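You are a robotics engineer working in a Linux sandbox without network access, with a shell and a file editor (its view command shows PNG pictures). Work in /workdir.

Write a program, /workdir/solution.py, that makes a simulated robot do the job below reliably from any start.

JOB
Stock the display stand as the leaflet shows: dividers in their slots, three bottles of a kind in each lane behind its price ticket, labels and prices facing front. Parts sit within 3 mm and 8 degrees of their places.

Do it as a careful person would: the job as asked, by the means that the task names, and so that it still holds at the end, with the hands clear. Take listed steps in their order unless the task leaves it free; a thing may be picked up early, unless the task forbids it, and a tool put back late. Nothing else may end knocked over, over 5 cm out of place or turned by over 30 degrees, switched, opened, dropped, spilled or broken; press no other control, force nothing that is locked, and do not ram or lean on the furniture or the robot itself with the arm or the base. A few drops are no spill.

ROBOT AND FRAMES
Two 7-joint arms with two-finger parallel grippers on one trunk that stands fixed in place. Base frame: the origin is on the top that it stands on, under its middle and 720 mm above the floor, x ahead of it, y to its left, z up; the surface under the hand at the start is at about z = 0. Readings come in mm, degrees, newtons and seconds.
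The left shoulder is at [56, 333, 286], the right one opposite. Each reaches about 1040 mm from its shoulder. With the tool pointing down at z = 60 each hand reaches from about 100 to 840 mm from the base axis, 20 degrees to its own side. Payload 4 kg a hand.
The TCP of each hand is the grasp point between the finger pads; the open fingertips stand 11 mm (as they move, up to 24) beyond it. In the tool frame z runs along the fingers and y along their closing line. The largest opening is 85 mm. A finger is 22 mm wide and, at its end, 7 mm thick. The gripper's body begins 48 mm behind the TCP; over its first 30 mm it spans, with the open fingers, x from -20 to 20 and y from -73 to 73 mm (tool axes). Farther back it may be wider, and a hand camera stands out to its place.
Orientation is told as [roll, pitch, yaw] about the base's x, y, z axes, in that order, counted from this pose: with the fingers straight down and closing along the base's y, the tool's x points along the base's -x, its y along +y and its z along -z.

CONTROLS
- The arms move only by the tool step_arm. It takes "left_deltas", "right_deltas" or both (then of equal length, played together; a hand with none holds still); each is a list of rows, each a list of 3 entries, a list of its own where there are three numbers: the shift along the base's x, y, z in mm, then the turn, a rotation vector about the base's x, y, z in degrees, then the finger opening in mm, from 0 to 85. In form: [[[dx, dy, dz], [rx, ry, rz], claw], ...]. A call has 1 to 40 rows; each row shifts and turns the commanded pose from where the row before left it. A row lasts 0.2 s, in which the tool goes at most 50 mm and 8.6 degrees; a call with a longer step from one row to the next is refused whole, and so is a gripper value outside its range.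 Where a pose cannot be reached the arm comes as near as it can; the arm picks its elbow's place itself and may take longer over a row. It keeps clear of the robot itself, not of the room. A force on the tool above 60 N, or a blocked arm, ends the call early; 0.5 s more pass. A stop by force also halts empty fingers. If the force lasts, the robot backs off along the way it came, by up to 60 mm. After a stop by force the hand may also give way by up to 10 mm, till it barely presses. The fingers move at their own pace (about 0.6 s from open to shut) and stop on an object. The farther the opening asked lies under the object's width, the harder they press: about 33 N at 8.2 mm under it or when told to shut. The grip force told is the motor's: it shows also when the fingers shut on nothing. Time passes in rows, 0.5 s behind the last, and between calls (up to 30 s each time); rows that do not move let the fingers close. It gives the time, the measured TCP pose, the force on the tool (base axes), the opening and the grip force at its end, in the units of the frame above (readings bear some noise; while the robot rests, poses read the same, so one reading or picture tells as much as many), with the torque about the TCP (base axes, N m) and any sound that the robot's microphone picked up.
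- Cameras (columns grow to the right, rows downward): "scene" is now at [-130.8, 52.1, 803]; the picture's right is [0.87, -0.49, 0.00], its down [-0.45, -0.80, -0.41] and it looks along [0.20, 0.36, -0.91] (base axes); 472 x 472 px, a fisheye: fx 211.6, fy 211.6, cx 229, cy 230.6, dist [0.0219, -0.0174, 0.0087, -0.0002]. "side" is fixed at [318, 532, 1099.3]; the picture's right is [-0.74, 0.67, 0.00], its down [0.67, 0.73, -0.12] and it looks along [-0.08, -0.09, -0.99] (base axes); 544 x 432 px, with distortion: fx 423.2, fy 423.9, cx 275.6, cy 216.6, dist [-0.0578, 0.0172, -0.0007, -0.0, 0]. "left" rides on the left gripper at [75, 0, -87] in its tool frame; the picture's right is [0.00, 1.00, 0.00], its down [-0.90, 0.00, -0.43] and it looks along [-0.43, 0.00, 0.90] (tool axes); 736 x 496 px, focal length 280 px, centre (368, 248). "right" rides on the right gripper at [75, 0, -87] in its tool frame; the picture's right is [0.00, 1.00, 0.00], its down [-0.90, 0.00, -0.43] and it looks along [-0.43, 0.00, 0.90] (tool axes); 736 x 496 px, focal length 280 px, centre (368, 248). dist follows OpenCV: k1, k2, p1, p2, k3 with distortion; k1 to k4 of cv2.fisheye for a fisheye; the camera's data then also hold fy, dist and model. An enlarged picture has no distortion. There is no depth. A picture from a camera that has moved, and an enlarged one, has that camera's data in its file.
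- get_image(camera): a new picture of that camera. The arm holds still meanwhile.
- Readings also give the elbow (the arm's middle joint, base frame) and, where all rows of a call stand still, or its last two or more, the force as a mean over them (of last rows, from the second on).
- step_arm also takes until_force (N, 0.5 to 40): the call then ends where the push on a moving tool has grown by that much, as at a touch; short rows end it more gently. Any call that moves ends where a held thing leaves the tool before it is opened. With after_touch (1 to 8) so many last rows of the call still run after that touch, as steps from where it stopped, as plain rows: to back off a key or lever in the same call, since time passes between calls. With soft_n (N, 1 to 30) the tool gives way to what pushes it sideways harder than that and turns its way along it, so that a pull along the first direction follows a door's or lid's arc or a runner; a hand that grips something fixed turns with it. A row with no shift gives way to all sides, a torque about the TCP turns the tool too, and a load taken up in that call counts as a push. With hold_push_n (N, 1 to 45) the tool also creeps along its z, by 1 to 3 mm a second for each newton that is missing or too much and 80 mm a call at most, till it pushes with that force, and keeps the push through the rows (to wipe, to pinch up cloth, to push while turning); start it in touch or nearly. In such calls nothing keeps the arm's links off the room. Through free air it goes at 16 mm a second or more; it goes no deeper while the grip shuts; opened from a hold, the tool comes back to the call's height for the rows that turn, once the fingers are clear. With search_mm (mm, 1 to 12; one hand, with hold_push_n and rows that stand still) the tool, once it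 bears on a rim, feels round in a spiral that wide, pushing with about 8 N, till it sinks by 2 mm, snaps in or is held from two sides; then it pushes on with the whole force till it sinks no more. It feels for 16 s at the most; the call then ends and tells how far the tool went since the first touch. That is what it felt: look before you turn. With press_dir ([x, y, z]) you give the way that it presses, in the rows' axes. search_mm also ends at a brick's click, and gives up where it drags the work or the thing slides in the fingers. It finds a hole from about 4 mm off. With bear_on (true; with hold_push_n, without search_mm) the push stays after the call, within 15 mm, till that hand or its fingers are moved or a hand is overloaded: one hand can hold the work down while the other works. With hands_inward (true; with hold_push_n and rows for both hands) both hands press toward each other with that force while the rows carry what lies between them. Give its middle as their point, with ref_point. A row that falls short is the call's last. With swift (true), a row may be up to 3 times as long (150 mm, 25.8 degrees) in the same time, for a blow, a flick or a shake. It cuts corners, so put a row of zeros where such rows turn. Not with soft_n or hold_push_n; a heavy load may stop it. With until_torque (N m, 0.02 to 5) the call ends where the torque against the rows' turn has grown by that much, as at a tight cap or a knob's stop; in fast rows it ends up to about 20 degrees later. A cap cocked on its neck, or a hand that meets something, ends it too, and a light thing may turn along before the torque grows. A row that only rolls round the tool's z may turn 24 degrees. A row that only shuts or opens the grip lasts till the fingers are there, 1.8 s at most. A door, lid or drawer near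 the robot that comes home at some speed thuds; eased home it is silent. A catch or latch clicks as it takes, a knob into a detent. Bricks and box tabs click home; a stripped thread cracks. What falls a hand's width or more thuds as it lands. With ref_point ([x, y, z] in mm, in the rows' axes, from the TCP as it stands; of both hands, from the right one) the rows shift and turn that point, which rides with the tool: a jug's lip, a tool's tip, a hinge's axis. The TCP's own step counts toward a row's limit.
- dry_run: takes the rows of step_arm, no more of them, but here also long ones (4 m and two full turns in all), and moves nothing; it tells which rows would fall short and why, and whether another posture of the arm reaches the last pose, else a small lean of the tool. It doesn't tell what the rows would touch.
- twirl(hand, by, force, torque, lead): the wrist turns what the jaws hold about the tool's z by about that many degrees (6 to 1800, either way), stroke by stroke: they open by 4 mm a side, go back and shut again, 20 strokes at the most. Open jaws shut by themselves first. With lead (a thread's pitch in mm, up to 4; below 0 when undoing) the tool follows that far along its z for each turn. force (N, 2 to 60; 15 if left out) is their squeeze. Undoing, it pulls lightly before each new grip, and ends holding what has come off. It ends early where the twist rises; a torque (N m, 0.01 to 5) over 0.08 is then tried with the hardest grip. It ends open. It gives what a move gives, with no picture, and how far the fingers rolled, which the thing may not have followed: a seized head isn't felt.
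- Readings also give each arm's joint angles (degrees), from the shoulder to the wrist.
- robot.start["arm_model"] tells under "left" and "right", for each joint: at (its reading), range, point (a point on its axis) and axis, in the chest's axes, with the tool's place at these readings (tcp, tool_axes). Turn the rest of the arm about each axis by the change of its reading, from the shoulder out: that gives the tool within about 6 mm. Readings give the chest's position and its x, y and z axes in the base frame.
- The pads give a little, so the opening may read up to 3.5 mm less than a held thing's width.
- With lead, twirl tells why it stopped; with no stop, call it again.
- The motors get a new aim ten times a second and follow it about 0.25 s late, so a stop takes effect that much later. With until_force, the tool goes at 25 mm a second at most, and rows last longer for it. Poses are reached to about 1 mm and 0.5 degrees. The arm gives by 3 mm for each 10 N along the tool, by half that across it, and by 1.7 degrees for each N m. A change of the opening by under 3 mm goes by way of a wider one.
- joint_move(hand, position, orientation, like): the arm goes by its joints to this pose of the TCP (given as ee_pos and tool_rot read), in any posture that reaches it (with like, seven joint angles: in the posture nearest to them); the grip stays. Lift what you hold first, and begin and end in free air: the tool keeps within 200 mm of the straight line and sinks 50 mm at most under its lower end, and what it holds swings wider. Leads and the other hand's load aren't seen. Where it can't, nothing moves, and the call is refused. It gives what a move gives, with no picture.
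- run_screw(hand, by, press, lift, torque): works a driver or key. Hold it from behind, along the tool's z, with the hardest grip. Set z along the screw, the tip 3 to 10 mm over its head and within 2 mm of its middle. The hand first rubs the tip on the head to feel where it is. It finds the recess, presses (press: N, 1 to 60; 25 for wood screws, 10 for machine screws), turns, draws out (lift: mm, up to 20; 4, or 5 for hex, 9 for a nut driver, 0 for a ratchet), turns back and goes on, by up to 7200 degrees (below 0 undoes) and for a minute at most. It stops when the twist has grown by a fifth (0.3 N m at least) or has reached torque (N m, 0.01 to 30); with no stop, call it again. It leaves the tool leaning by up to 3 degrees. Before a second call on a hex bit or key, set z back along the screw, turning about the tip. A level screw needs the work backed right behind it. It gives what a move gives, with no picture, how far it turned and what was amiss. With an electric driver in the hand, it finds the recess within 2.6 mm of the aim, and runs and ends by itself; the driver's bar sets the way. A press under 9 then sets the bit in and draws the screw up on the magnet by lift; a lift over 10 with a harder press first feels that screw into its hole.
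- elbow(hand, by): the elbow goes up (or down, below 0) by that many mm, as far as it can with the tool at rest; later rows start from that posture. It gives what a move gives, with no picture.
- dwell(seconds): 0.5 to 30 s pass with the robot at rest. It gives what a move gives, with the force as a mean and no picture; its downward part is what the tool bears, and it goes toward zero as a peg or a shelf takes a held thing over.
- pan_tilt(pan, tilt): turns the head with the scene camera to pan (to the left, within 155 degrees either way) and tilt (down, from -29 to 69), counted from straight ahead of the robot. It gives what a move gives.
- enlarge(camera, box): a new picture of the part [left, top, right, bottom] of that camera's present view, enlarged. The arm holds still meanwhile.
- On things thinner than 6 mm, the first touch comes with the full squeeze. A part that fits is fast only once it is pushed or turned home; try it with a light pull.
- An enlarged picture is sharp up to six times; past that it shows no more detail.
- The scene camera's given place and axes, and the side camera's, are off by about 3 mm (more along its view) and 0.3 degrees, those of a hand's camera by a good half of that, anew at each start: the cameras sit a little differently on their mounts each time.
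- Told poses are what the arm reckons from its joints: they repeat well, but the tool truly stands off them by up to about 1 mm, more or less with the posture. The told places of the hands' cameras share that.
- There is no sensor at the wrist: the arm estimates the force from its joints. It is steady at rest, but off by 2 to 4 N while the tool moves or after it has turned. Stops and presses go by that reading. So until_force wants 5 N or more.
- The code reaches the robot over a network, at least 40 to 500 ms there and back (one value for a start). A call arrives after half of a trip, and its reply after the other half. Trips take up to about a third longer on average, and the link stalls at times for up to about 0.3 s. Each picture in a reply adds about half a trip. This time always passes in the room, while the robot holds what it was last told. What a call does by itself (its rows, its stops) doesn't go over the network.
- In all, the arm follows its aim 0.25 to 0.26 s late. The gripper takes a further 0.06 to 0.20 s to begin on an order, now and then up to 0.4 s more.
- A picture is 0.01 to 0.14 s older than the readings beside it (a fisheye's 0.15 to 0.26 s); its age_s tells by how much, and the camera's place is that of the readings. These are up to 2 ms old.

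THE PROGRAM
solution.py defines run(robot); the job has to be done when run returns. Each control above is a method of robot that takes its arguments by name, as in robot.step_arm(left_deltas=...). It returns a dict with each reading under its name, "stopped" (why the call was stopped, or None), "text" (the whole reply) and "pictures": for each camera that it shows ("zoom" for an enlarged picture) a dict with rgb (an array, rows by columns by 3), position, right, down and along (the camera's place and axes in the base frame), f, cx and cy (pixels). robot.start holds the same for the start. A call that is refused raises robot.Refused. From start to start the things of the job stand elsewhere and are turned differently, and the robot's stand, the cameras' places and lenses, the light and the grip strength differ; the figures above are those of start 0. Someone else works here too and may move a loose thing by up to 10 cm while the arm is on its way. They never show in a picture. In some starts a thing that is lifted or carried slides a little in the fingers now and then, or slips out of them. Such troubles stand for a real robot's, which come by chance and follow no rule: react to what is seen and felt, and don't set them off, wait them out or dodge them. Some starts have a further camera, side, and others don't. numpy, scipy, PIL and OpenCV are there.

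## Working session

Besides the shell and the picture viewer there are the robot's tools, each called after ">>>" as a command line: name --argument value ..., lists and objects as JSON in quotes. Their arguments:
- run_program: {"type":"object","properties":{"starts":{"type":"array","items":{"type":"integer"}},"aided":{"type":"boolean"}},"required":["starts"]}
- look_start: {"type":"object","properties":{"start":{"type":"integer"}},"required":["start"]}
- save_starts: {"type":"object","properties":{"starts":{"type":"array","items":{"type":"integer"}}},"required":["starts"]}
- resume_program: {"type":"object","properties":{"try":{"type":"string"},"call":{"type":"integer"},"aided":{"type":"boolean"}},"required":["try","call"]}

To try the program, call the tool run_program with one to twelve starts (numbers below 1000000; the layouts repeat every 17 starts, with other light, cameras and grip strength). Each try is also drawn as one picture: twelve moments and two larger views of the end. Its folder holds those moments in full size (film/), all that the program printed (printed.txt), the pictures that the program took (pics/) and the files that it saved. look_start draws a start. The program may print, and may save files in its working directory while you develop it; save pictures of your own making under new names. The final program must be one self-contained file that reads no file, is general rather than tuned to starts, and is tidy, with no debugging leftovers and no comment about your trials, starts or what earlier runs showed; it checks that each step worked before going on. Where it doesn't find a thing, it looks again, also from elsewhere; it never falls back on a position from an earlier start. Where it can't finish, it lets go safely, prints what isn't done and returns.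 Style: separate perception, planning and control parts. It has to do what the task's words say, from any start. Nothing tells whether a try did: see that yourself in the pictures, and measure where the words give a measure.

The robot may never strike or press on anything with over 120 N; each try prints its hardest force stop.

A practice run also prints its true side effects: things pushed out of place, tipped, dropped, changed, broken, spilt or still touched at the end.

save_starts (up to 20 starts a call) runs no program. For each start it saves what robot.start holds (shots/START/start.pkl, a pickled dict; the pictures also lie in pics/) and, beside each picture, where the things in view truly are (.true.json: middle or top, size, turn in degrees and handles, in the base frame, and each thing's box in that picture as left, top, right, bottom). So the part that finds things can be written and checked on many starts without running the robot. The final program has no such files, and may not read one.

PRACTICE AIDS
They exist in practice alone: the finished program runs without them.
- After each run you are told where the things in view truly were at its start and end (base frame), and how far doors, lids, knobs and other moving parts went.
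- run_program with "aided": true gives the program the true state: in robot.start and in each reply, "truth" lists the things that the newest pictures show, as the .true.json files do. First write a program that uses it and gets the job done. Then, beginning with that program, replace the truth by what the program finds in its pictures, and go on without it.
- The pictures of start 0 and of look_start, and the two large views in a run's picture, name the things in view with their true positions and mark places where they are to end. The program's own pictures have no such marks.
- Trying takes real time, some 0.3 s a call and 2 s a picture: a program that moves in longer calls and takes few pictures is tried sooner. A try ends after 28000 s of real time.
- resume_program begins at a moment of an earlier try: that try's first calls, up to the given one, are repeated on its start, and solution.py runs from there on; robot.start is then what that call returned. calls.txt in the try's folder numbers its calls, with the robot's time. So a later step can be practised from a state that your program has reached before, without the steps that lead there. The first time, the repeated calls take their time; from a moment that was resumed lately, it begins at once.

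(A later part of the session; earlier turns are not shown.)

```bash
cd /workdir; for s in 0 1 4 7 9 13; do echo "#### $s"; grep -E "^(==|INSPECT|   true|Setback|survey|END|Not done|The stand|mount)" runs/011_start$s/log.txt | cut -c1-190 | awk '/^==/{printf "%s%s ", $NF, "@"$3; next}{print}'; done
```

```text
#### 0
survey [39 79s cpu1]
mount [ 0.26  0.04 -2.6 ] [-0.01  0.01 -0.08] 0.36
mount [ 0.13  2.73 -0.84] [-0.16  0.14  0.02] 0.36
surveyed [60 117s cpu25] []
0@117s 1@170s 2@203s 3@247s INSPECT [168 290s cpu32] True 0.0/0 0.0/0 0.0/0 0.0/0 - - - - - - - - - - - - 
   true 0.7/0 0.9/0 1.1/0 1.3/0 - - - - - - - - - - - -
4@290s 5@392s Setback: the right arm stopped: out of reach
survey [299 529s cpu37]
INSPECT [308 544s cpu38] True 0.0/0 0.0/0 0.0/0 0.0/0 0.0/0 - - - - - - - - - - - 
   true 0.7/0 0.9/0 1.1/0 1.3/0 0.7/0 - - - - - - - - - - -
surveyed [308 544s cpu53] []
5@544s 6@603s INSPECT [370 643s cpu55] True 0.0/0 0.0/0 0.0/0 0.0/0 0.0/0 0.0/0 0.0/0 - - - - - - - - - 
   true 0.7/0 0.9/0 1.1/0 1.3/0 0.7/0 1.9/0 1.2/0 - - - - - - - - -
7@643s 8@684s 9@716s INSPECT [450 760s cpu61] True 0.0/0 0.0/0 0.0/0 0.0/0 0.0/0 0.0/0 0.0/0 1.3/1 0.1/2 1.6/0 - - - - - - 
   true 0.7/0 0.9/0 1.1/0 1.3/0 0.7/0 1.9/0 1.2/0 1.1/1 - 0.1/1 - - - - - -
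10@760s 11@796s 12@827s INSPECT [530 877s cpu68] True 0.0/0 0.0/0 0.0/0 0.0/0 0.0/0 0.0/0 0.0/0 1.5/1 0.1/2 1.0/29 0.7/0 0.8/0 1.0/3 - - - 
   true 0.7/0 0.9/0 1.1/0 1.3/0 0.7/0 1.9/0 1.2/0 1.1/1 - 0.1/1 0.3/0 0.5/2 2.0/3 - - -
9@877s INSPECT [575 930s cpu72] True 0.0/0 0.0/0 0.0/0 0.0/0 0.0/0 0.0/0 0.0/0 1.2/136 0.5/2 1.3/0 0.8/1 0.9/1 0.8/3 - - - 
   true 0.7/0 0.9/0 1.1/0 1.3/0 0.7/0 1.9/0 1.2/0 1.1/1 - 2.1/0 0.3/0 0.5/2 1.3/3 - - -
7@930s INSPECT [612 984s cpu75] True 0.0/0 0.0/0 0.0/0 0.0/0 0.0/0 0.0/0 0.0/0 1.3/8 0.4/2 1.3/0 0.9/0 0.9/0 1.2/5 - - - 
   true 0.7/0 0.9/0 1.1/0 1.3/0 0.7/0 1.9/0 1.2/0 1.4/136 - 2.1/0 0.3/1 0.5/2 1.3/3 - - -
7@984s INSPECT [661 1062s cpu79] True 0.0/0 0.0/0 0.0/0 0.0/0 0.0/0 0.0/0 0.0/0 0.9/120 0.2/2 1.5/0 1.1/0 0.9/1 0.5/3 - - - 
   true 0.7/0 0.9/0 1.1/0 1.3/0 0.7/0 1.9/0 1.2/0 1.1/0 - 2.1/0 1.3/1 0.5/2 1.3/3 - - -
7@1062s 13@1104s 14@1134s 15@1164s INSPECT [768 1214s cpu87] True 0.0/0 0.0/0 0.0/0 0.0/0 0.0/0 0.0/0 0.0/0 2.3/123 0.5/2 1.4/30 1.7/0 1.2/1 0.6/3 0.9/0 0.6/1 1.9/5 
   true 0.7/0 0.9/0 1.1/0 1.3/0 0.7/0 1.9/0 1.2/0 2.0/120 - 2.1/0 1.3/1 0.5/2 1.3/3 0.9/1 0.2/1 1.3/3
7@1214s 9@1244s INSPECT [835 1306s cpu93] True 0.0/0 0.0/0 0.0/0 0.0/0 0.0/0 0.0/0 0.0/0 1.8/0 0.4/0 1.0/0 1.8/0 1.3/1 1.1/3 1.0/0 0.7/1 2.0/5 
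   true 0.7/0 0.9/0 1.1/0 1.3/0 0.7/0 1.9/0 1.2/0 1.7/1 - 1.5/0 1.3/1 0.5/2 1.3/3 0.9/1 0.2/1 1.3/3
The stand is stocked.
END [837 1316s cpu93]
#### 1
survey [40 97s cpu1]
mount [-1.39 -0.14  1.98] [-0.03  0.02 -0.07] 0.36
mount [1.25 0.42 1.73] [-0.01  0.06 -0.07] 0.29
surveyed [62 143s cpu25] []
0@143s 1@204s 2@246s 3@288s INSPECT [167 342s cpu35] True 0.0/0 0.0/0 0.0/0 0.0/0 - - - - - - - - - - - - 
   true 0.7/0 0.9/0 1.1/0 1.3/0 - - - - - - - - - - - -
4@342s 5@380s 6@422s INSPECT [250 469s cpu38] True 0.0/0 0.0/0 0.0/0 0.0/0 0.0/0 0.0/0 0.0/0 - - - - - - - - - 
   true 0.7/0 0.9/0 1.1/0 1.3/0 0.7/0 0.3/0 0.7/0 - - - - - - - - -
7@469s Setback: the iron bottle does not go into its place
survey [324 615s cpu40]
INSPECT [333 630s cpu41] True 0.0/0 0.0/0 0.0/0 0.0/0 0.0/0 0.0/0 0.0/0 - - - - - - - - - 
   true 0.7/0 0.9/0 1.1/0 1.3/0 0.7/0 0.3/0 0.7/0 - - - - - - - - -
surveyed [333 630s cpu51] []
7@630s 8@674s 9@711s INSPECT [411 766s cpu57] True 0.0/0 0.0/0 0.0/0 0.0/0 0.0/0 0.0/0 0.0/0 0.6/0 4.2/0 1.6/0 - - - - - - 
   true 0.7/0 0.9/0 1.1/0 1.3/0 0.7/0 0.3/0 0.7/0 1.1/0 3.8/2 2.3/1 - - - - - -
8@766s INSPECT [442 813s cpu60] True 0.0/0 0.0/0 0.0/0 0.0/0 0.0/0 0.0/0 0.0/0 0.6/0 1.6/1 1.8/0 - - - - - - 
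   true 0.7/0 0.9/0 1.1/0 1.3/0 0.7/0 0.3/0 0.7/0 1.1/0 1.2/2 2.3/1 - - - - - -
10@813s Setback: the iron bottle does not go into its place
survey [517 972s cpu62]
INSPECT [526 986s cpu63] True 0.0/0 0.0/0 0.0/0 0.0/0 0.0/0 0.0/0 0.0/0 0.5/0 1.8/1 1.6/0 - - - - - - 
   true 0.7/0 0.9/0 1.1/0 1.3/0 0.7/0 0.3/0 0.7/0 0.6/1 1.2/2 2.3/1 - - - - - -
surveyed [526 986s cpu72] []
10@986s 11@1045s 12@1084s Setback: the fish oil bottle does not go into its place
Not done: fish oil bottle, iron bottle, lutein bottle, fish oil bottle.
END [618 1170s cpu78]
#### 4
survey [38 94s cpu1]
mount [-0.43  0.55 -1.52] [ 0.   -0.03  0.06] 0.48
mount [ 2.9  -0.34 -2.84] [ 0.14  0.04 -0.08] 0.18
surveyed [59 137s cpu26] []
0@137s 1@214s 2@254s 3@292s INSPECT [171 362s cpu34] True 0.0/0 0.0/0 0.0/0 0.0/0 - - - - - - - - - - - - 
   true 0.8/0 0.3/0 1.1/0 1.1/0 - - - - - - - - - - - -
4@362s 5@503s 6@688s INSPECT [341 740s cpu42] True 0.0/0 0.0/0 0.0/0 0.0/0 0.0/0 0.0/0 0.0/0 - - - - - - - - - 
   true 0.8/0 0.3/0 1.1/0 1.1/0 1.3/0 1.0/0 0.3/0 - - - - - - - - -
7@740s 8@776s 9@815s INSPECT [419 877s cpu49] True 0.0/0 0.0/0 0.0/0 0.0/0 0.0/0 0.0/0 0.0/0 0.5/1 0.3/1 1.4/0 - - - - - - 
   true 0.8/0 0.3/0 1.1/0 1.1/0 1.3/0 1.0/0 0.7/0 1.2/0 - 1.4/0 - - - - - -
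10@877s 11@916s 12@952s INSPECT [499 1008s cpu56] True 0.0/0 0.0/0 0.0/0 0.0/0 0.0/0 0.0/0 0.0/0 0.5/1 1.0/1 4.5/0 1.8/1 1.6/0 1.0/4 - - - 
   true 0.8/0 0.3/0 1.1/0 1.1/0 1.2/0 1.0/0 0.7/0 1.2/0 - 3.5/7 2.2/0 2.4/0 1.0/2 - - -
9@1008s INSPECT [539 1073s cpu59] False 0.0/0 0.0/0 0.0/0 0.0/0 0.0/0 0.0/0 0.0/0 0.5/1 1.3/1 11.4/0 1.8/0 1.5/0 - - - - 
   true 0.8/0 0.3/0 1.1/0 1.1/0 1.2/0 1.0/0 0.7/0 1.2/0 - 12.7/8 2.2/0 2.4/0 10.3/1 - - -
Setback: the stand does not look as it should
survey [574 1163s cpu59]
INSPECT [584 1187s cpu61] True 0.0/0 0.0/0 0.0/0 0.0/0 0.0/0 0.0/0 0.0/0 0.9/1 1.1/1 12.2/0 1.6/0 1.3/1 - - - - 
   true 0.8/0 0.3/0 1.1/0 1.1/0 1.2/0 1.0/0 0.7/0 1.2/0 - 12.7/8 2.2/0 2.4/0 10.3/1 - - -
surveyed [584 1187s cpu70] []
9@1187s INSPECT [619 1253s cpu73] True 0.0/0 0.0/0 0.0/0 0.0/0 0.0/0 0.0/0 0.0/0 0.4/1 0.7/1 0.9/0 1.6/0 1.1/1 11.2/110 - - - 
   true 0.8/0 0.3/0 1.1/0 1.1/0 1.2/0 1.0/0 0.7/0 1.2/0 - 0.6/1 2.2/0 2.4/0 11.3/1 - - -
12@1253s INSPECT [665 1330s cpu77] True 0.0/0 0.0/0 0.0/0 0.0/0 0.0/0 0.0/0 0.0/0 0.6/1 1.0/1 0.8/0 1.8/0 1.6/0 0.9/0 - - - 
   true 0.8/0 0.3/0 1.1/0 1.1/0 1.2/0 1.0/0 0.7/0 1.2/0 - 0.6/1 2.2/0 2.4/0 0.7/2 - - -
13@1330s 14@1379s 15@1419s #### 7
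survey [37 77s cpu1]
mount [-1.83 -1.21 -0.38] [ 0.12 -0.01 -0.11] 0.35
mount [ 2.34  0.82 -0.8 ] [ 0.09  0.17 -0.01] 0.36
surveyed [59 121s cpu28] [] 
0@121s Setback: the divider is not where it was
survey [103 251s cpu32]
surveyed [103 251s cpu54] []
0@251s 1@316s 2@357s 3@395s INSPECT [212 457s cpu62] True 0.0/0 0.0/0 0.0/0 0.0/0 - - - - - - - - - - - - 
   true 0.7/0 0.8/0 0.5/0 0.4/0 - - - - - - - - - - - -
4@457s 5@510s 6@589s INSPECT [309 654s cpu66] True 0.0/0 0.0/0 0.0/0 0.0/0 0.0/0 0.0/0 0.0/0 - - - - - - - - - 
   true 0.7/0 0.8/0 0.5/0 0.4/0 1.3/0 3.4/1 0.6/0 - - - - - - - - -
7@654s 8@699s 9@736s INSPECT [389 790s cpu72] True 0.0/0 0.0/0 0.0/0 0.0/0 0.0/0 0.0/0 0.0/0 0.6/0 0.7/2 1.8/0 - - - - - - 
   true 0.7/0 0.8/0 0.5/0 0.4/0 1.3/0 3.4/1 0.6/0 0.8/0 - 1.4/1 - - - - - -
10@790s 11@829s 12@866s INSPECT [467 922s cpu78] True 0.0/0 0.0/0 0.0/0 0.0/0 0.0/0 0.0/0 0.0/0 0.8/132 0.5/24 1.4/0 1.4/0 1.1/1 0.5/0 - - - 
   true 0.7/0 0.8/0 0.5/0 0.4/0 1.3/0 3.4/1 0.6/0 0.8/0 - 1.0/1 1.5/0 1.5/0 0.4/0 - - -
7@922s 8@969s INSPECT [538 1031s cpu83] True 0.0/0 0.0/0 0.0/0 0.0/0 0.0/0 0.0/0 0.0/0 0.3/77 0.8/0 1.3/0 1.5/0 1.2/1 0.9/4 - - - 
   true 0.7/0 0.8/0 0.5/0 0.4/0 1.3/0 3.4/1 0.6/0 0.3/77 - 1.0/1 1.5/0 1.5/0 0.4/0 - - -
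7@1031s INSPECT [569 1079s cpu86] True 0.0/0 0.0/0 0.0/0 0.0/0 0.0/0 0.0/0 0.0/0 1.0/140 0.9/0 1.5/0 1.5/0 1.2/0 0.4/2 - - - 
   true 0.7/0 0.8/0 0.5/0 0.4/0 1.3/0 3.4/1 0.6/0 0.3/0 - 1.0/1 1.5/0 1.5/0 0.4/0 - - -
7@1079s INSPECT [614 1170s cpu90] True 0.0/0 0.0/0 0.0/0 0.0/0 0.0/0 0.0/0 0.0/0 1.7/0 0.9/89 1.4/0 1.4/0 1.1/0 0.6/2 - - - 
   true 0.7/0 0.8/0 0.5/0 0.4/0 1.3/0 3.4/1 0.6/0 1.7/79 - 1.0/1 1.5/0 1.5/0 0.4/0 - - -
8@1170s 13@1217s 14@1256s 15@1292s Setback: the fish oil bottle does not go into its place
survey [766 1444s cpu98]
INSPECT [775 1460s cpu100] True 0.0/0 0.0/0 0.0/0 0.0/0 0.0/0 0.0/0 0.0/0 1.7/79 1.6/0 1.3/0 1.5/75 1.5/0 0.7/2 0.2/1 0.5/2 - 
   true 0.7/0 0.8/0 0.5/0 0.4/0 1.3/0 3.4/1 0.6/0 1.7/79 - 1.0/1 1.5/0 1.5/0 0.4/0 0.1/0 0.3/1 -
surveyed [775 1460s cpu109] []
7@1460s #### 9
survey [40 90s cpu1]
mount [ 1.65  0.42 -4.97] [-0.01 -0.03 -0.08] 0.81
mount [4.62 1.37 6.67] [0.62 0.57 0.31] 3.59
Setback: the left camera's views of the stand disagree
survey [96 205s cpu5]
mount [5.36 1.21 6.68] [0.65 0.5  0.32] 3.3
Setback: the left camera's views of the stand disagree
survey [141 300s cpu6]
mount [5.72 1.97 6.84] [0.83 0.53 0.3 ] 3.07
Setback: the left camera's views of the stand disagree
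Not done: divider, divider, divider, divider, iron ticket, lutein ticket, fish oil ticket, iron bottle, lutein bottle, fish oil bottle, iron bottle, lutein bottle, fish oil bottle, iron bott
END [154 329s cpu7]
#### 13
survey [39 80s cpu1]
mount [ 0.41 -0.43 -1.02] [-0.16 -0.03 -0.  ] 0.3
mount [ 1.47 -0.81 -3.06] [ 0.    0.11 -0.17] 0.39
surveyed [60 122s cpu25] []
0@122s 1@195s 2@233s 3@271s INSPECT [170 320s cpu34] True 0.0/0 0.0/0 0.0/0 0.0/0 - - - - - - - - - - - - 
   true 0.9/0 0.7/0 1.5/0 1.4/0 - - - - - - - - - - - -
4@320s 5@432s 6@464s INSPECT [271 507s cpu38] True 0.0/0 0.0/0 0.0/0 0.0/0 0.0/0 0.0/0 0.0/0 - - - - - - - - - 
   true 0.2/0 1.1/0 1.1/0 1.2/0 2.4/1 1.2/1 1.5/0 - - - - - - - - -
7@507s 8@542s 9@582s INSPECT [349 634s cpu45] True 0.0/0 0.0/0 0.0/0 0.0/0 0.0/0 0.0/0 0.0/0 0.7/1 1.7/1 2.7/0 - - - - - - 
   true 0.2/0 1.1/0 1.1/0 1.2/0 2.4/1 1.2/1 1.5/0 1.2/1 - 2.1/0 - - - - - -
9@634s INSPECT [381 677s cpu47] True 0.0/0 0.0/0 0.0/0 0.0/0 2.2/8 0.0/0 0.0/0 0.8/1 1.6/1 2.2/0 - - - - - - 
   true 0.2/0 1.1/0 1.1/0 1.2/0 2.4/1 1.2/1 1.5/0 1.2/1 - 2.2/0 - - - - - -
10@677s 11@716s Setback: the lutein bottle is not where it was
survey [446 815s cpu51]
INSPECT [455 826s cpu53] False 0.0/0 0.0/0 0.0/0 0.0/0 0.0/0 0.0/0 0.0/0 1.1/1 1.7/1 2.4/0 - - - - - - 
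   true 0.2/0 1.1/0 1.1/0 1.2/0 2.4/1 1.2/1 1.5/0 1.2/1 - 2.2/0 15.1/0 - - - - -
surveyed [455 826s cpu61] []
10@826s 11@883s 12@918s INSPECT [538 974s cpu68] True 0.0/0 0.0/0 0.0/0 0.0/0 0.0/0 0.0/0 0.0/0 0.9/1 1.4/1 2.2/0 1.8/0 0.8/0 0.7/0 - - - 
   true 0.2/0 1.1/0 1.1/0 1.2/0 2.4/1 1.2/1 1.5/0 1.2/1 - 2.2/0 1.8/66 1.4/1 1.2/0 - - -
13@974s 14@1029s 15@1077s INSPECT [620 1128s cpu78] True 0.0/0 0.0/0 0.0/0 0.0/0 0.0/0 0.0/0 0.0/0 0.8/1 1.5/1 2.3/0 1.7/0 1.3/0 1.4/180 1.6/4 1.8/1 2.6/0 
   true 0.2/0 1.1/0 1.1/0 1.2/0 2.4/1 1.2/1 1.5/0 1.2/1 - 2.2/0 1.8/66 1.4/1 1.9/1 1.9/4 2.1/1 2.2/4
12@1128s 15@1190s INSPECT [690 1230s cpu83] True 0.0/0 0.0/0 0.0/0 0.0/0 4.7/5 0.0/0 0.0/0 0.7/1 1.5/1 2.6/0 1.8/0 1.0/0 3.2/0 1.5/4 1.6/1 1.0/0 
   true 0.2/0 1.1/0 1.1/0 1.2/0 2.4/1 1.2/1 1.5/0 1.2/1 - 2.1/0 1.8/66 1.4/1 3.4/0 1.9/4 2.1/1 0.9/3
4@1230s Setback: no iron ticket is in reach
survey [724 1310s cpu85]
INSPECT [733 1321s cpu87] True 0.0/0 0.0/0 0.0/0 0.0/0 0.0/0 0.0/0 0.0/0 1.1/1 1.7/1 2.5/0 1.7/0 1.0/1 3.0/145 1.5/4 1.5/2 0.8/3 
   true 0.2/0 1.1/0 1.1/0 1.2/0 2.4/1 1.2/1 1.5/0 1.2/1 - 2.1/0 1.8/66 1.4/1 3.4/0 1.9/4 2.1/1 0.9/3
surveyed [733 1321s cpu95] []
12@1321s INSPECT [773 1387s cpu99] True 0.0/0 0.0/0 0.0/0 0.0/0 0.0/0 0.0/0 0.0/0 0.7/1 1.7/1 2.8/0 1.8/68 0.9/99 3.7/0 1.4/4 1.8/1 1.2/3 
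   true 0.2/0 1.1/0 1.1/0 1.2/0 2.4/1 1.2/1 1.5/0 1.2/1 - 2.5/0 1.8/66 1.4/1 4.1/0 1.9/4 2.1/1 0.9/3
10@1387s 11@1433s Setback: the lutein bottle slipped out of the right hand
Not done: lutein bottle, fish oil bottle.
END [823 1475s cpu102]
```

```bash
cd /workdir && awk '/^== .* 7$/{c++} c==1' runs/011_start1/log.txt | head -60 | cut -c1-200; echo; awk '/^== .* 10$/{c++} c==1' runs/011_start1/log.txt | head -42 | cut -c1-200
```

```text
== [250 469s cpu38] iron bottle 7
   can_take True left iron bottle [423. 234.  57.] g67 w46 lean0 direct twist 16.3
   measure True iron bottle 1 [-0.3 -0.2 -0.2] sup 0.74 terr [ 0.6 -0.3 -0.4] yaw -0 tilt 0/0
   label -0.1 0.84
   measure True iron bottle 1 [-0.2 -0.2  0.2] sup 0.70 terr [ 0.4 -0.5 -0.1] yaw -0 tilt 0/0
   in hand [  4.8  -0.   -2.2   0.5 -11.3   0. ] sup 0.67 w 46.4 terr [ 0.2 -0.4 -0.1] yaw -0 tilt 0/0
   in hand [-0.5  0.1 -0.7  0.3 -0.4 -0. ] sup 0.87 w 46.4 terr [-0.7 -0.2  0.1] yaw 0 tilt 0/0
   label -0.3 0.00
   SLID [14.62  0.54  0.79] [-0.24 10.94  0.02] terr [-4.6 -0.9 -1.7] yaw 0 tilt 11/0
   stand [-0.4 -0.1  0.1 -0.  -0.   0. ] sup 0.75 n312
   in hand [-0.4 -0.3 -0.5  0.2 -0.2  0. ] sup 0.85 w 46.4 terr [-0.7 -0.2  0.1] yaw 1 tilt 11/11
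   label 0.4 0.00
   SLID [14.95  0.36  0.93] [-0.32 11.06  0.02] terr [-4.3 -1.1 -2.5] yaw 0 tilt 0/11
   stand [ 0.2 -0.2  0.2 -0.  -0.   0. ] sup 0.98 n248
   ! 271 ["stopped in row 10 (left hand): the force on the tool changed by as much as was asked; the commanded pose now lies on the row's lin"]
   ! 272 ["stopped in row 4 (left hand): the force on the tool changed by as much as was asked; the commanded pose now lies on the row's line"]
   in hand [-0.2 -0.1 -0.2  0.  -0.2  0. ] sup 0.90 w 46.4 terr [-0.5 -0.6  0.7] yaw 1 tilt 11/11
   label 0.8 0.07
   SLID [15.24  0.84  1.22] [-0.48 11.15 -0.  ] terr [-4.3 -1.2 -2.3] yaw 0 tilt 0/11
   stand [-0.4 -0.1  0.2 -0.   0.   0. ] sup 0.97 n240
   ! 276 ["stopped in row 10 (left hand): the force on the tool changed by as much as was asked; the commanded pose now lies on the row's lin"]
   ! 277 ["stopped in row 4 (left hand): the force on the tool changed by as much as was asked; the commanded pose now lies on the row's line"]
   in hand [-0.9 -0.1 -0.2  0.  -0.2  0. ] sup 0.89 w 46.4 terr [-1.2 -0.   0.2] yaw 0 tilt 11/11
   label 0.6 0.07
   SLID [14.53  0.73  1.25] [-0.46 11.14  0.  ] terr [-4.3 -0.5 -2.7] yaw -0 tilt 0/11
   stand [ 0.1  0.1  0.2 -0.   0.  -0. ] sup 0.98 n236
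   ! 281 ["stopped in row 9 (left hand): the force on the tool changed by as much as was asked; the commanded pose now lies on the row's line"]
   ! 282 ["stopped in row 4 (left hand): the force on the tool changed by as much as was asked; the commanded pose now lies on the row's line"]
Setback: the iron bottle does not go into its place
   in hand [-0.1  0.   0.  -0.1 -0.2 -0. ] sup 0.92 w 46.4 terr [-0.5 -0.3  0.9] yaw 1 tilt 11/11
   SLID [15.28  1.08  1.45] [-0.55 11.09 -0.01] terr [-4.4 -0.8 -2.3] yaw 0 tilt 0/11
   release [287 526s cpu40] [ 1.27 -1.03 -0.03] [0.9, 1.7, 5.8]
   jm 292 left [-35.3, 14.7, -0.4, 75.9, 0.3, 89.6, -0.4]
   jm 307 left [-85.6, 14.3, 6.1, 76.3, -1.4, 89.3, -88.3]
   jm 316 right [39.6, 14.7, -0.3, 75.9, 0.1, 89.6, -119.8]
survey [324 615s cpu40]
INSPECT [333 630s cpu41] True 0.0/0 0.0/0 0.0/0 0.0/0 0.0/0 0.0/0 0.0/0 - - - - - - - - - 
   true 0.7/0 0.9/0 1.1/0 1.3/0 0.7/0 0.3/0 0.7/0 - - - - - - - - -
surveyed [333 630s cpu51] []

== [442 813s cpu60] iron bottle 10
   jm 444 right [-87.2, 14.4, 4.2, 76.3, -1.1, 89.3, -36.3]
   jm 445 left [10.7, 14.7, -3.5, 76.0, 0.9, 89.3, 107.3]
   can_take True left iron bottle [430. 242.  57.] g67 w46 lean0 direct twist 3.5
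   measure True iron bottle 1 [-0.3  0.   0.1] sup 0.75 terr [ 0.3 -0.1 -0.1] yaw 1 tilt 0/0
   label -1.0 0.83
   measure True iron bottle 1 [ 0.  -0.5  0.2] sup 0.74 terr [ 0.3 -0.6  0.1] yaw -0 tilt 0/0
   in hand [  4.3  -0.   -1.9   1.  -10.3   0. ] sup 0.55 w 46.4 terr [ 0.8 -0.9  0.1] yaw -0 tilt 0/0
   in hand [-0.6  0.2  0.1 -0.6 -0.2 -0. ] sup 0.86 w 46.4 terr [-0.4 -0.8  0.6] yaw -1 tilt 0/1
   label -0.0 0.26
   SLID [13.36  3.03  1.18] [-1.58 10.12 -0.06] terr [-4.1 -0.2 -1.5] yaw -1 tilt 10/1
   stand [-0.   1.5 -0.1  0.  -0.  -0. ] sup 0.85 n573
   ! 462 ["stopped in row 7 (left hand): the force on the tool changed by as much as was asked; the commanded pose now lies on the row's line"]
   ! 463 ["stopped in row 3 (left hand): the force on the tool changed by as much as was asked; the commanded pose now lies on the row's line"]
   in hand [-0.3 -0.1  0.2 -0.2 -0.4 -0. ] sup 0.87 w 46.4 terr [-0.3 -0.8  0.6] yaw -0 tilt 11/10
   label 0.9 0.00
   SLID [13.35  2.12  1.27] [-1.21  9.93 -0.03] terr [-3.5 -0.7 -2.2] yaw -1 tilt 1/10
   stand [-0.2  0.1 -0.1 -0.  -0.  -0. ] sup 0.97 n511
   ! 465 ["stopped in row 2 (left hand): the force on the tool changed by as much as was asked; the commanded pose now lies on the row's line"]
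   ! 466 ["stopped in row 4 (left hand): the force on the tool changed by as much as was asked; the commanded pose now lies on the row's line"]
   in hand [-0.2 -0.2  0.2 -0.2 -0.4  0. ] sup 0.87 w 46.4 terr [-0.7 -0.2  0.6] yaw -0 tilt 11/10
   label 1.2 0.00
   SLID [13.3   1.93  1.28] [-1.17  9.86 -0.02] terr [-3.9 -0.3 -2.2] yaw -1 tilt 1/10
   stand [ 0.2  0.2  0.  -0.  -0.   0. ] sup 0.94 n535
   ! 469 ["stopped in row 4 (left hand): the force on the tool changed by as much as was asked; the commanded pose now lies on the row's line"]
   ! 470 ["stopped in row 3 (left hand): the force on the tool changed by as much as was asked; the commanded pose now lies on the row's line"]
   ! 471 ["stopped in row 3 (left hand): the force on the tool changed by as much as was asked; the commanded pose now lies on the row's line"]
   in hand [-0.2 -0.2 -0.2 -0.  -0.5  0. ] sup 0.85 w 46.4 terr [-0.7 -0.6  0.7] yaw -0 tilt 10/10
   label 0.9 0.00
   SLID [13.23  1.67  0.99] [-1.01  9.79 -0.01] terr [-4.  -0.8 -1.7] yaw -1 tilt 1/10
   stand [-0.  -0.1 -0.  -0.  -0.  -0. ] sup 0.95 n547
   ! 474 ["stopped in row 4 (left hand): the force on the tool changed by as much as was asked; the commanded pose now lies on the row's line"]
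   ! 475 ["stopped in row 2 (left hand): the force on the tool changed by as much as was asked; the commanded pose now lies on the row's line"]
   ! 476 ["stopped in row 3 (left hand): the force on the tool changed by as much as was asked; the commanded pose now lies on the row's line"]
Setback: the iron bottle does not go into its place
   in hand [-0.6 -0.2  0.5 -0.6 -0.5 -0. ] sup 0.85 w 46.4 terr [-0.  -1.3  0.6] yaw -1 tilt 10/10
   SLID [12.91  2.67  1.64] [-1.56  9.82 -0.06] terr [-3.  -0.9 -2.4] yaw -1 tilt 0/10
   release [481 888s cpu61] [0.05 0.01 0.05] [0.4, 1.3, 3.9]
   jm 500 left [-86.6, 14.6, 5.0, 76.1, -1.2, 89.6, -88.5]
   jm 509 right [39.4, 14.8, -0.7, 75.8, 0.3, 89.6, -120.1]
survey [517 972s cpu62]
INSPECT [526 986s cpu63] True 0.0/0 0.0/0 0.0/0 0.0/0 0.0/0 0.0/0 0.0/0 0.5/0 1.8/1 1.6/0 - - - - - - 
```

```bash
cd /workdir && for s in 0 4 7 13; do echo "#### $s"; awk '/^== /{b=($0~/bottle/); if(b) printf "\n%s %s: ",$5,$NF} b&&/can_take True/{printf "%s ",$(NF-3)} b&&/in hand/{gsub(/ +/," "); sub(/.*in hand /,""); sub(/ w .*/,""); sub(/ -?0\. \]/,"]"); printf "%s ",$0} b&&/SLID/{printf "SLID "} ' runs/011_start$s/log.txt | cut -c1-200; done
```

```text
#### 0

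iron 7: lean0 [ 0.1 -0.4 -0.6 0.2 -0.1] sup 0.84 [-0.4 -0.4 -1.3 0.2 -0.2] sup 0.82 [-0.5 -0.2 -0.2 -0.6 -0.2] sup 0.81 
lutein 8: lean0 [-0.1 0.1 -0.3 -0.2 0.1] sup 0.88 [ 0.1 -0.2 1. 0.4 1.1] sup 0.91 [ 0. -0.3 0.5 0.1 1.3] sup 0.83 
fish 9: lean0 [ 0.5 0.3 -0.9 -0.5 -1.2] sup 0.75 [ 0.3 -0.3 -1. 0.2 1.5] sup 0.75 SLID [-0.2 -0.1 0.8 -0.3 0.8] sup 0.81 SLID 
iron 10: lean0 [ 0.3 -0.5 -0.7 -0.4 0.] sup 0.90 [-0.1 -0.4 -0.5 -0.2 0.] sup 0.95 [ 0.1 -0.5 -0.7 -0.4 -0.1] sup 0.91 
lutein 11: lean15 [-0.7 -0.1 -0.2 -0.3 1.4] sup 0.89 [ 0.5 0.1 -0.6 -0.5 1.2] sup 0.82 [-0. 0.2 0.6 -0.8 0.1] sup 0.77 
fish 12: lean15 [ 0. 0.1 0.4 0.1 -1.7] sup 0.75 [ 0.2 0.1 0.2 -0.9 -0.] sup 0.85 SLID [ 0.1 0. 0.4 -0.6 -0.3] sup 0.70 SLID 
fish 9: lean15 lean15 lean15 [-0.7 0.1 0.9 0.2 0.8] sup 0.64 [-0.4 -0. 0.8 -0.3 0.3] sup 0.79 [ 0.1 0.1 0.6 0.2 0.8] sup 0.70 
iron 7: lean0 [ 0.7 0.2 -0.8 0.1 -0.1] sup 0.88 [ 1.4 -0.4 -0.7 0.1 -0.4] sup 0.92 [ 1.4 -0.4 -0.5 -0.1 -0.2] sup 0.77 
iron 7: lean0 lean0 lean0 [-0.1 -0.3 -0. -0. 0.1] sup 0.66 [-0.7 -0.1 -0.7 0.1 0.1] sup 0.84 [-0.7 -0.1 -0.8 0.3 0.2] sup 0.89 
iron 7: lean0 [-0.1 -0.6 0.1 -0.6 0.3] sup 0.68 [-0.9 0.1 -0.1 -0.4 0.4] sup 0.91 [-0.8 0.2 0. -0.4 0.3] sup 0.87 
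iron 13: lean15 [ 0.3 0.4 0.1 -0.4 -1.] sup 0.83 [ 0.1 0. 0.4 0.2 -0.9] sup 0.84 [-0.2 0. -0.1 0.2 0.4] sup 0.72 
lutein 14: lean15 [-0.2 0.1 0.1 -0.1 1.4] sup 0.86 [ 0. 0. -0. -0.2 1.2] sup 0.80 [-0.1 0.3 -0.3 -0.4 1.3] sup 0.66 
fish 15: lean15 [-0.1 0.1 -0.1 0.3 -1.8] sup 0.73 [-0.3 0.2 -0.6 -0.6 0.1] sup 0.80 SLID [-0.6 0.3 -0.5 -1. -0.1] sup 0.72 SLID 
iron 7: lean0 [ 0.6 -0. -0.5 0.5 -0.1] sup 0.92 [ 0.8 -0.4 0.3 1. 0.1] sup 0.84 [ 0.7 -0.6 0.1 0.6 -0.2] sup 0.76 
fish 9: lean15 lean15 [-0.6 0.1 -0.2 0.7 -0.3] sup 0.72 [-0.4 0.3 0.2 -0.5 -0.1] sup 0.80 [-0. 0.1 -0.7 0.3 -0.1] sup 0.75 
#### 4

iron 7: lean0 [ 0.2 0.4 -0.1 -0.2 -0.1] sup 0.84 [ 0.7 0.4 -0.8 -0.2 -0.1] sup 0.85 [ 0.7 0.5 -0.9 -0.3 -0.3] sup 0.74 
lutein 8: lean0 [-0.4 0.1 -0.2 -0.2 0.2] sup 0.74 [-1.1 -0. 0.4 -0.2 1.5] sup 0.83 [-0.7 0.3 -0.1 -0.5 0.2] sup 0.67 
fish 9: lean0 [ 2.9 -0.2 -1.9 -0.2 -9.2] sup 0.62 [-1.7 0.2 0.3 -0.2 1.9] sup 0.82 SLID [ 2.2 0.2 -2.8 0.4 -9.1] sup 0.68 
iron 10: lean0 [ 0.4 0.3 -0.8 -0.1 -0.2] sup 0.83 [-0.3 0.4 -1.3 0.1 -0.] sup 0.86 [-0.2 0.3 -0.7 0.1 -0.2] sup 0.81 
lutein 11: lean0 [-0.1 0.2 -0.2 -0.4 0.3] sup 0.72 [ 0.3 0.1 -1. -0.5 0.8] sup 0.72 SLID [ 0.3 0.1 0. -0.5 0.8] sup 0.79 
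fish 12: lean0 [ 3. 0.2 -2.5 0.6 -8.7] sup 0.64 [-0.6 0.2 -0.3 -0. 2.2] sup 0.73 SLID [ 2.5 0. -2.7 0.4 -8.] sup 0.73 
fish 9: lean0 [ 1.5 0.1 -2. -0.3 0.4] sup 0.61 [ 2. 0.1 -2.1 -0.5 -8.1] sup 0.74 SLID [ 2. 0.2 -1.3 -0.4 -8.6] sup 0.52 SLID 
fish 9: lean0 [-0.7 0.3 0.1 -0.5 1.9] sup 0.79 [-1. 0.3 0. -0.2 1.9] sup 0.82 SLID [-0.6 0.2 0.9 -0. 1.9] sup 0.88 SLID 
fish 12: lean0 lean0 [-0.4 0.1 -1.2 -0.4 2.] sup 0.68 [ 2.4 0.3 -1.1 -0.1 -7.9] sup 0.67 SLID [ 1.9 0.1 -2.1 -0. 0.5] sup 0.79 
iron 13: lean0 [ 1.1 -0. -2. 0.3 -0.3] sup 0.81 [ 0.7 0.2 -2.6 -0.2 -0.5] sup 0.80 [ 0.8 0.3 -2.1 -0. -0.4] sup 0.75 
lutein 14: lean0 [-0.4 0.1 0.2 0.2 0.3] sup 0.73 [ 0.6 0.2 0.9 -0.1 0.9] sup 0.62 [ 0.3 0.1 -0.8 0.4 0.9] sup 0.71 
fish 15: lean15 [-0.3 0.2 0.7 -0.1 -1.7] sup 0.75 [-0.3 0.1 0.5 0.5 -1.7] sup 0.81 [-0.8 0.3 0.1 -1.2 0.3] sup 0.71 SLID [-0.2 0.2 -0.3 -0.6 -0.8] sup 0.69 
#### 7

iron 7: lean0 [ 0. -0.2 0.2 0.3 -0.2] sup 0.91 [-0.3 -0.5 -0.9 0.7 -0.5] sup 0.85 [-0.1 -0.2 -0.5 0.3 -0.4] sup 0.85 
lutein 8: lean0 [-0.8 -0.2 -0.2 0.1 0.9] sup 0.84 [ 0.1 0. 0.5 -0.2 0.8] sup 0.86 [-0.3 -0.2 -0.1 0. 1.4] sup 0.80 
fish 9: lean0 [-0.4 -0.3 0. 0.4 1.8] sup 0.74 [ 0.5 -0.3 0.4 0.2 1.7] sup 0.89 [ 0. -0.3 0.2 -0.1 1.] sup 0.82 
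iron 10: lean0 [-0. 0.3 -0.3 0.4 -0.2] sup 0.85 [ 0.6 -0.1 -0.3 0.3 -0.4] sup 0.95 [ 0.2 -0. -0.4 0.1 -0.6] sup 0.93 
lutein 11: lean0 [-0.4 -0.1 -0.1 0.3 1.1] sup 0.82 [-1.7 -0.1 -0.2 0.1 1.] sup 0.87 [-1.5 -0.2 -0. 0.2 1.2] sup 0.76 
fish 12: lean0 [ 0.4 -0.4 -0.4 0. -1.1] sup 0.74 [-0.8 -0.1 -0.1 0.3 2.] sup 0.85 SLID [-0.2 -0.1 -0.2 0.1 0.5] sup 0.76 
iron 7: lean0 lean0 [ 0.4 -0. 0.3 -0.1 -0.2] sup 0.85 [ 0.8 -0.5 -0.4 0.1 -0.2] sup 0.83 [ 0.9 -0.4 -0.1 0.2 -0.1] sup 0.83 
lutein 8: lean0 lean0 [-0.6 -0.1 0.2 0.2 1.2] sup 0.88 [-1.1 -0.1 1. 0.3 1.2] sup 0.90 SLID [-0.2 -0. 0.7 0.1 0.7] sup 0.80 
iron 7: lean0 [ 0.9 -0.5 -0.5 0.3 -0.4] sup 0.88 [ 0. 0.1 0. -0.2 -0.3] sup 0.95 [-0.1 0.1 -0.4 -0.1 -0.2] sup 0.94 
iron 7: lean0 lean0 [ 0.2 -0. 0.1 -0.1 -0.2] sup 0.75 [-1.1 0.5 0.4 -0.1 0.1] sup 0.90 [-1.2 0.3 -0. -0.3 0.] sup 0.84 
lutein 8: lean0 lean0 [-0.5 0.1 0.1 0. 0.8] sup 0.87 [-0.9 -0.1 0.7 0.3 1.] sup 0.86 SLID [-0.5 -0.1 0.1 0.2 0.5] sup 0.81 
iron 13: lean0 [ 0.4 -0.4 -0.5 -0. -0.3] sup 0.89 [ 1. 0.3 -0. -0.1 -0.2] sup 0.96 [ 0.6 0.1 -0.6 -0. -0.2] sup 0.95 
lutein 14: lean15 [-0.1 -0.3 -0.3 0.3 1.1] sup 0.83 [-0.6 -0.1 -0. 0.4 0.1] sup 0.86 [-0.9 -0.1 -0.2 0.1 1.2] sup 0.71 
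fish 15: lean15 [-0.5 -0.1 0.5 -0. -1.5] sup 0.67 [-0.1 -0.1 -0.2 -0.2 0.2] sup 0.73 SLID [-0.5 -0.2 -0.5 -0.4 0.8] sup 0.67 SLID [ 0.1 -0.2 -0.2 -0. -0.2] sup 0.59 SLID [ 0.2 -0.2 -0.3 -0.2 -0.2] sup
iron 7: lean0 [ 0.6 -0.4 -0.7 -0. -0.3] sup 0.91 
#### 13

iron 7: lean15 [-0.6 -0.4 0.3 0.9 -0.1] sup 0.76 [-0. -0.4 -0.2 0.5 -0.1] sup 0.78 [-0.5 -0.3 -0.5 0.7 -0.] sup 0.83 
lutein 8: lean0 [-0. 0. -0.1 -0.2 -0.1] sup 0.87 [-0.9 -0.3 0.3 0.1 0.1] sup 0.93 [ 0.1 -0.4 0.1 -0.1 0.3] sup 0.90 
fish 9: lean0 [-0.3 -0.2 0.1 0.3 1.7] sup 0.85 [-1.6 -0.4 0.4 0.4 1.6] sup 0.86 [-1.2 -0.3 -0.5 0.9 1.4] sup 0.79 
fish 9: lean0 [ 0.3 -0.5 -0.7 0.4 -0.6] sup 0.88 [-0.7 -0.4 -0.1 0.2 2.] sup 0.85 SLID [-0.7 -0.3 -0.1 0.5 2.] sup 0.81 SLID 
iron 10: lean15 [ 3.9 -0. -0.9 0. -7.5] sup 0.60 [ 0.5 -0.1 -0.1 -0.4 -0.] sup 0.92 SLID [ 0.4 -0.4 -0.3 -0.1 0.] sup 0.89 SLID 
lutein 11: lean15 
iron 10: lean0 [-0.1 -0.5 0.1 0.3 -0.1] sup 0.81 [-1. -0.5 -0.2 0.5 0.1] sup 0.84 [-1. -0.4 0.3 0.6 0.1] sup 0.76 
lutein 11: lean15 [ 3.1 -0.3 -2.5 -0.1 -7.2] sup 0.66 [ 0.1 -0.4 0.8 0.5 -0.] sup 0.80 SLID [ 3.2 -0.3 -2.2 0.6 -7.4] sup 0.78 
fish 12: lean15 [-0.8 0.1 0.2 0.3 0.6] sup 0.80 [-1.7 -0. 1. 0.1 0.6] sup 0.79 [-1.1 0.2 0.4 0.8 0.1] sup 0.90 
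iron 13: lean30 [ 0. -0.2 -0.2 0.4 -0.1] sup 0.92 [-0.5 -0.4 -0.1 0.7 -0.2] sup 0.94 SLID [-0.4 -0.3 -0.7 1. 0.4] sup 0.73 SLID 
lutein 14: lean0 [-0.5 -0.3 0.1 0.5 0.2] sup 0.73 [-0.8 -0.3 -0.3 0.4 0.5] sup 0.75 [-0.4 -0.3 -1. 0.1 0.2] sup 0.84 
fish 15: lean30 [-0.5 -0.3 0.1 0.4 0.] sup 0.69 [ 0.2 0. 0.1 0. -0.2] sup 0.69 SLID [ 0. -0.1 0.5 0. -2.] sup 0.66 SLID 
fish 12: lean0 lean0 lean0 lean0 [-0.2 -0.3 -0.1 0.2 -0.2] sup 0.59 [-0.8 -0.4 0.3 0.2 1.7] sup 0.85 [-0.9 -0.2 -0.1 0.5 2.3] sup 0.78 SLID 
fish 15: lean0 [ 0. -0.3 0.1 0.5 -0.4] sup 0.65 [-0.1 -0.4 0.2 0.5 1.8] sup 0.89 SLID [-0.8 -0.3 0.6 0.7 1.9] sup 0.74 
fish 12: lean0 lean0 [ 0. 0.1 0.2 0.5 -0.7] sup 0.82 [-0.4 0.1 0.8 -0.4 1.8] sup 0.92 SLID [-0.3 0.1 -0.1 -0.3 1.9] sup 0.88 SLID 
iron 10: lean0 [ 0.1 -0.4 0.4 -0.2 -0.1] sup 0.67 [ 0.4 -0.5 0.4 0.5 -0.4] sup 0.86 [ 0.7 -0.4 0.5 0.3 -0.2] sup 0.82 
lutein 11: lean0 [-0.1 -0.3 0.8 -0. -0.] sup 0.64 
```

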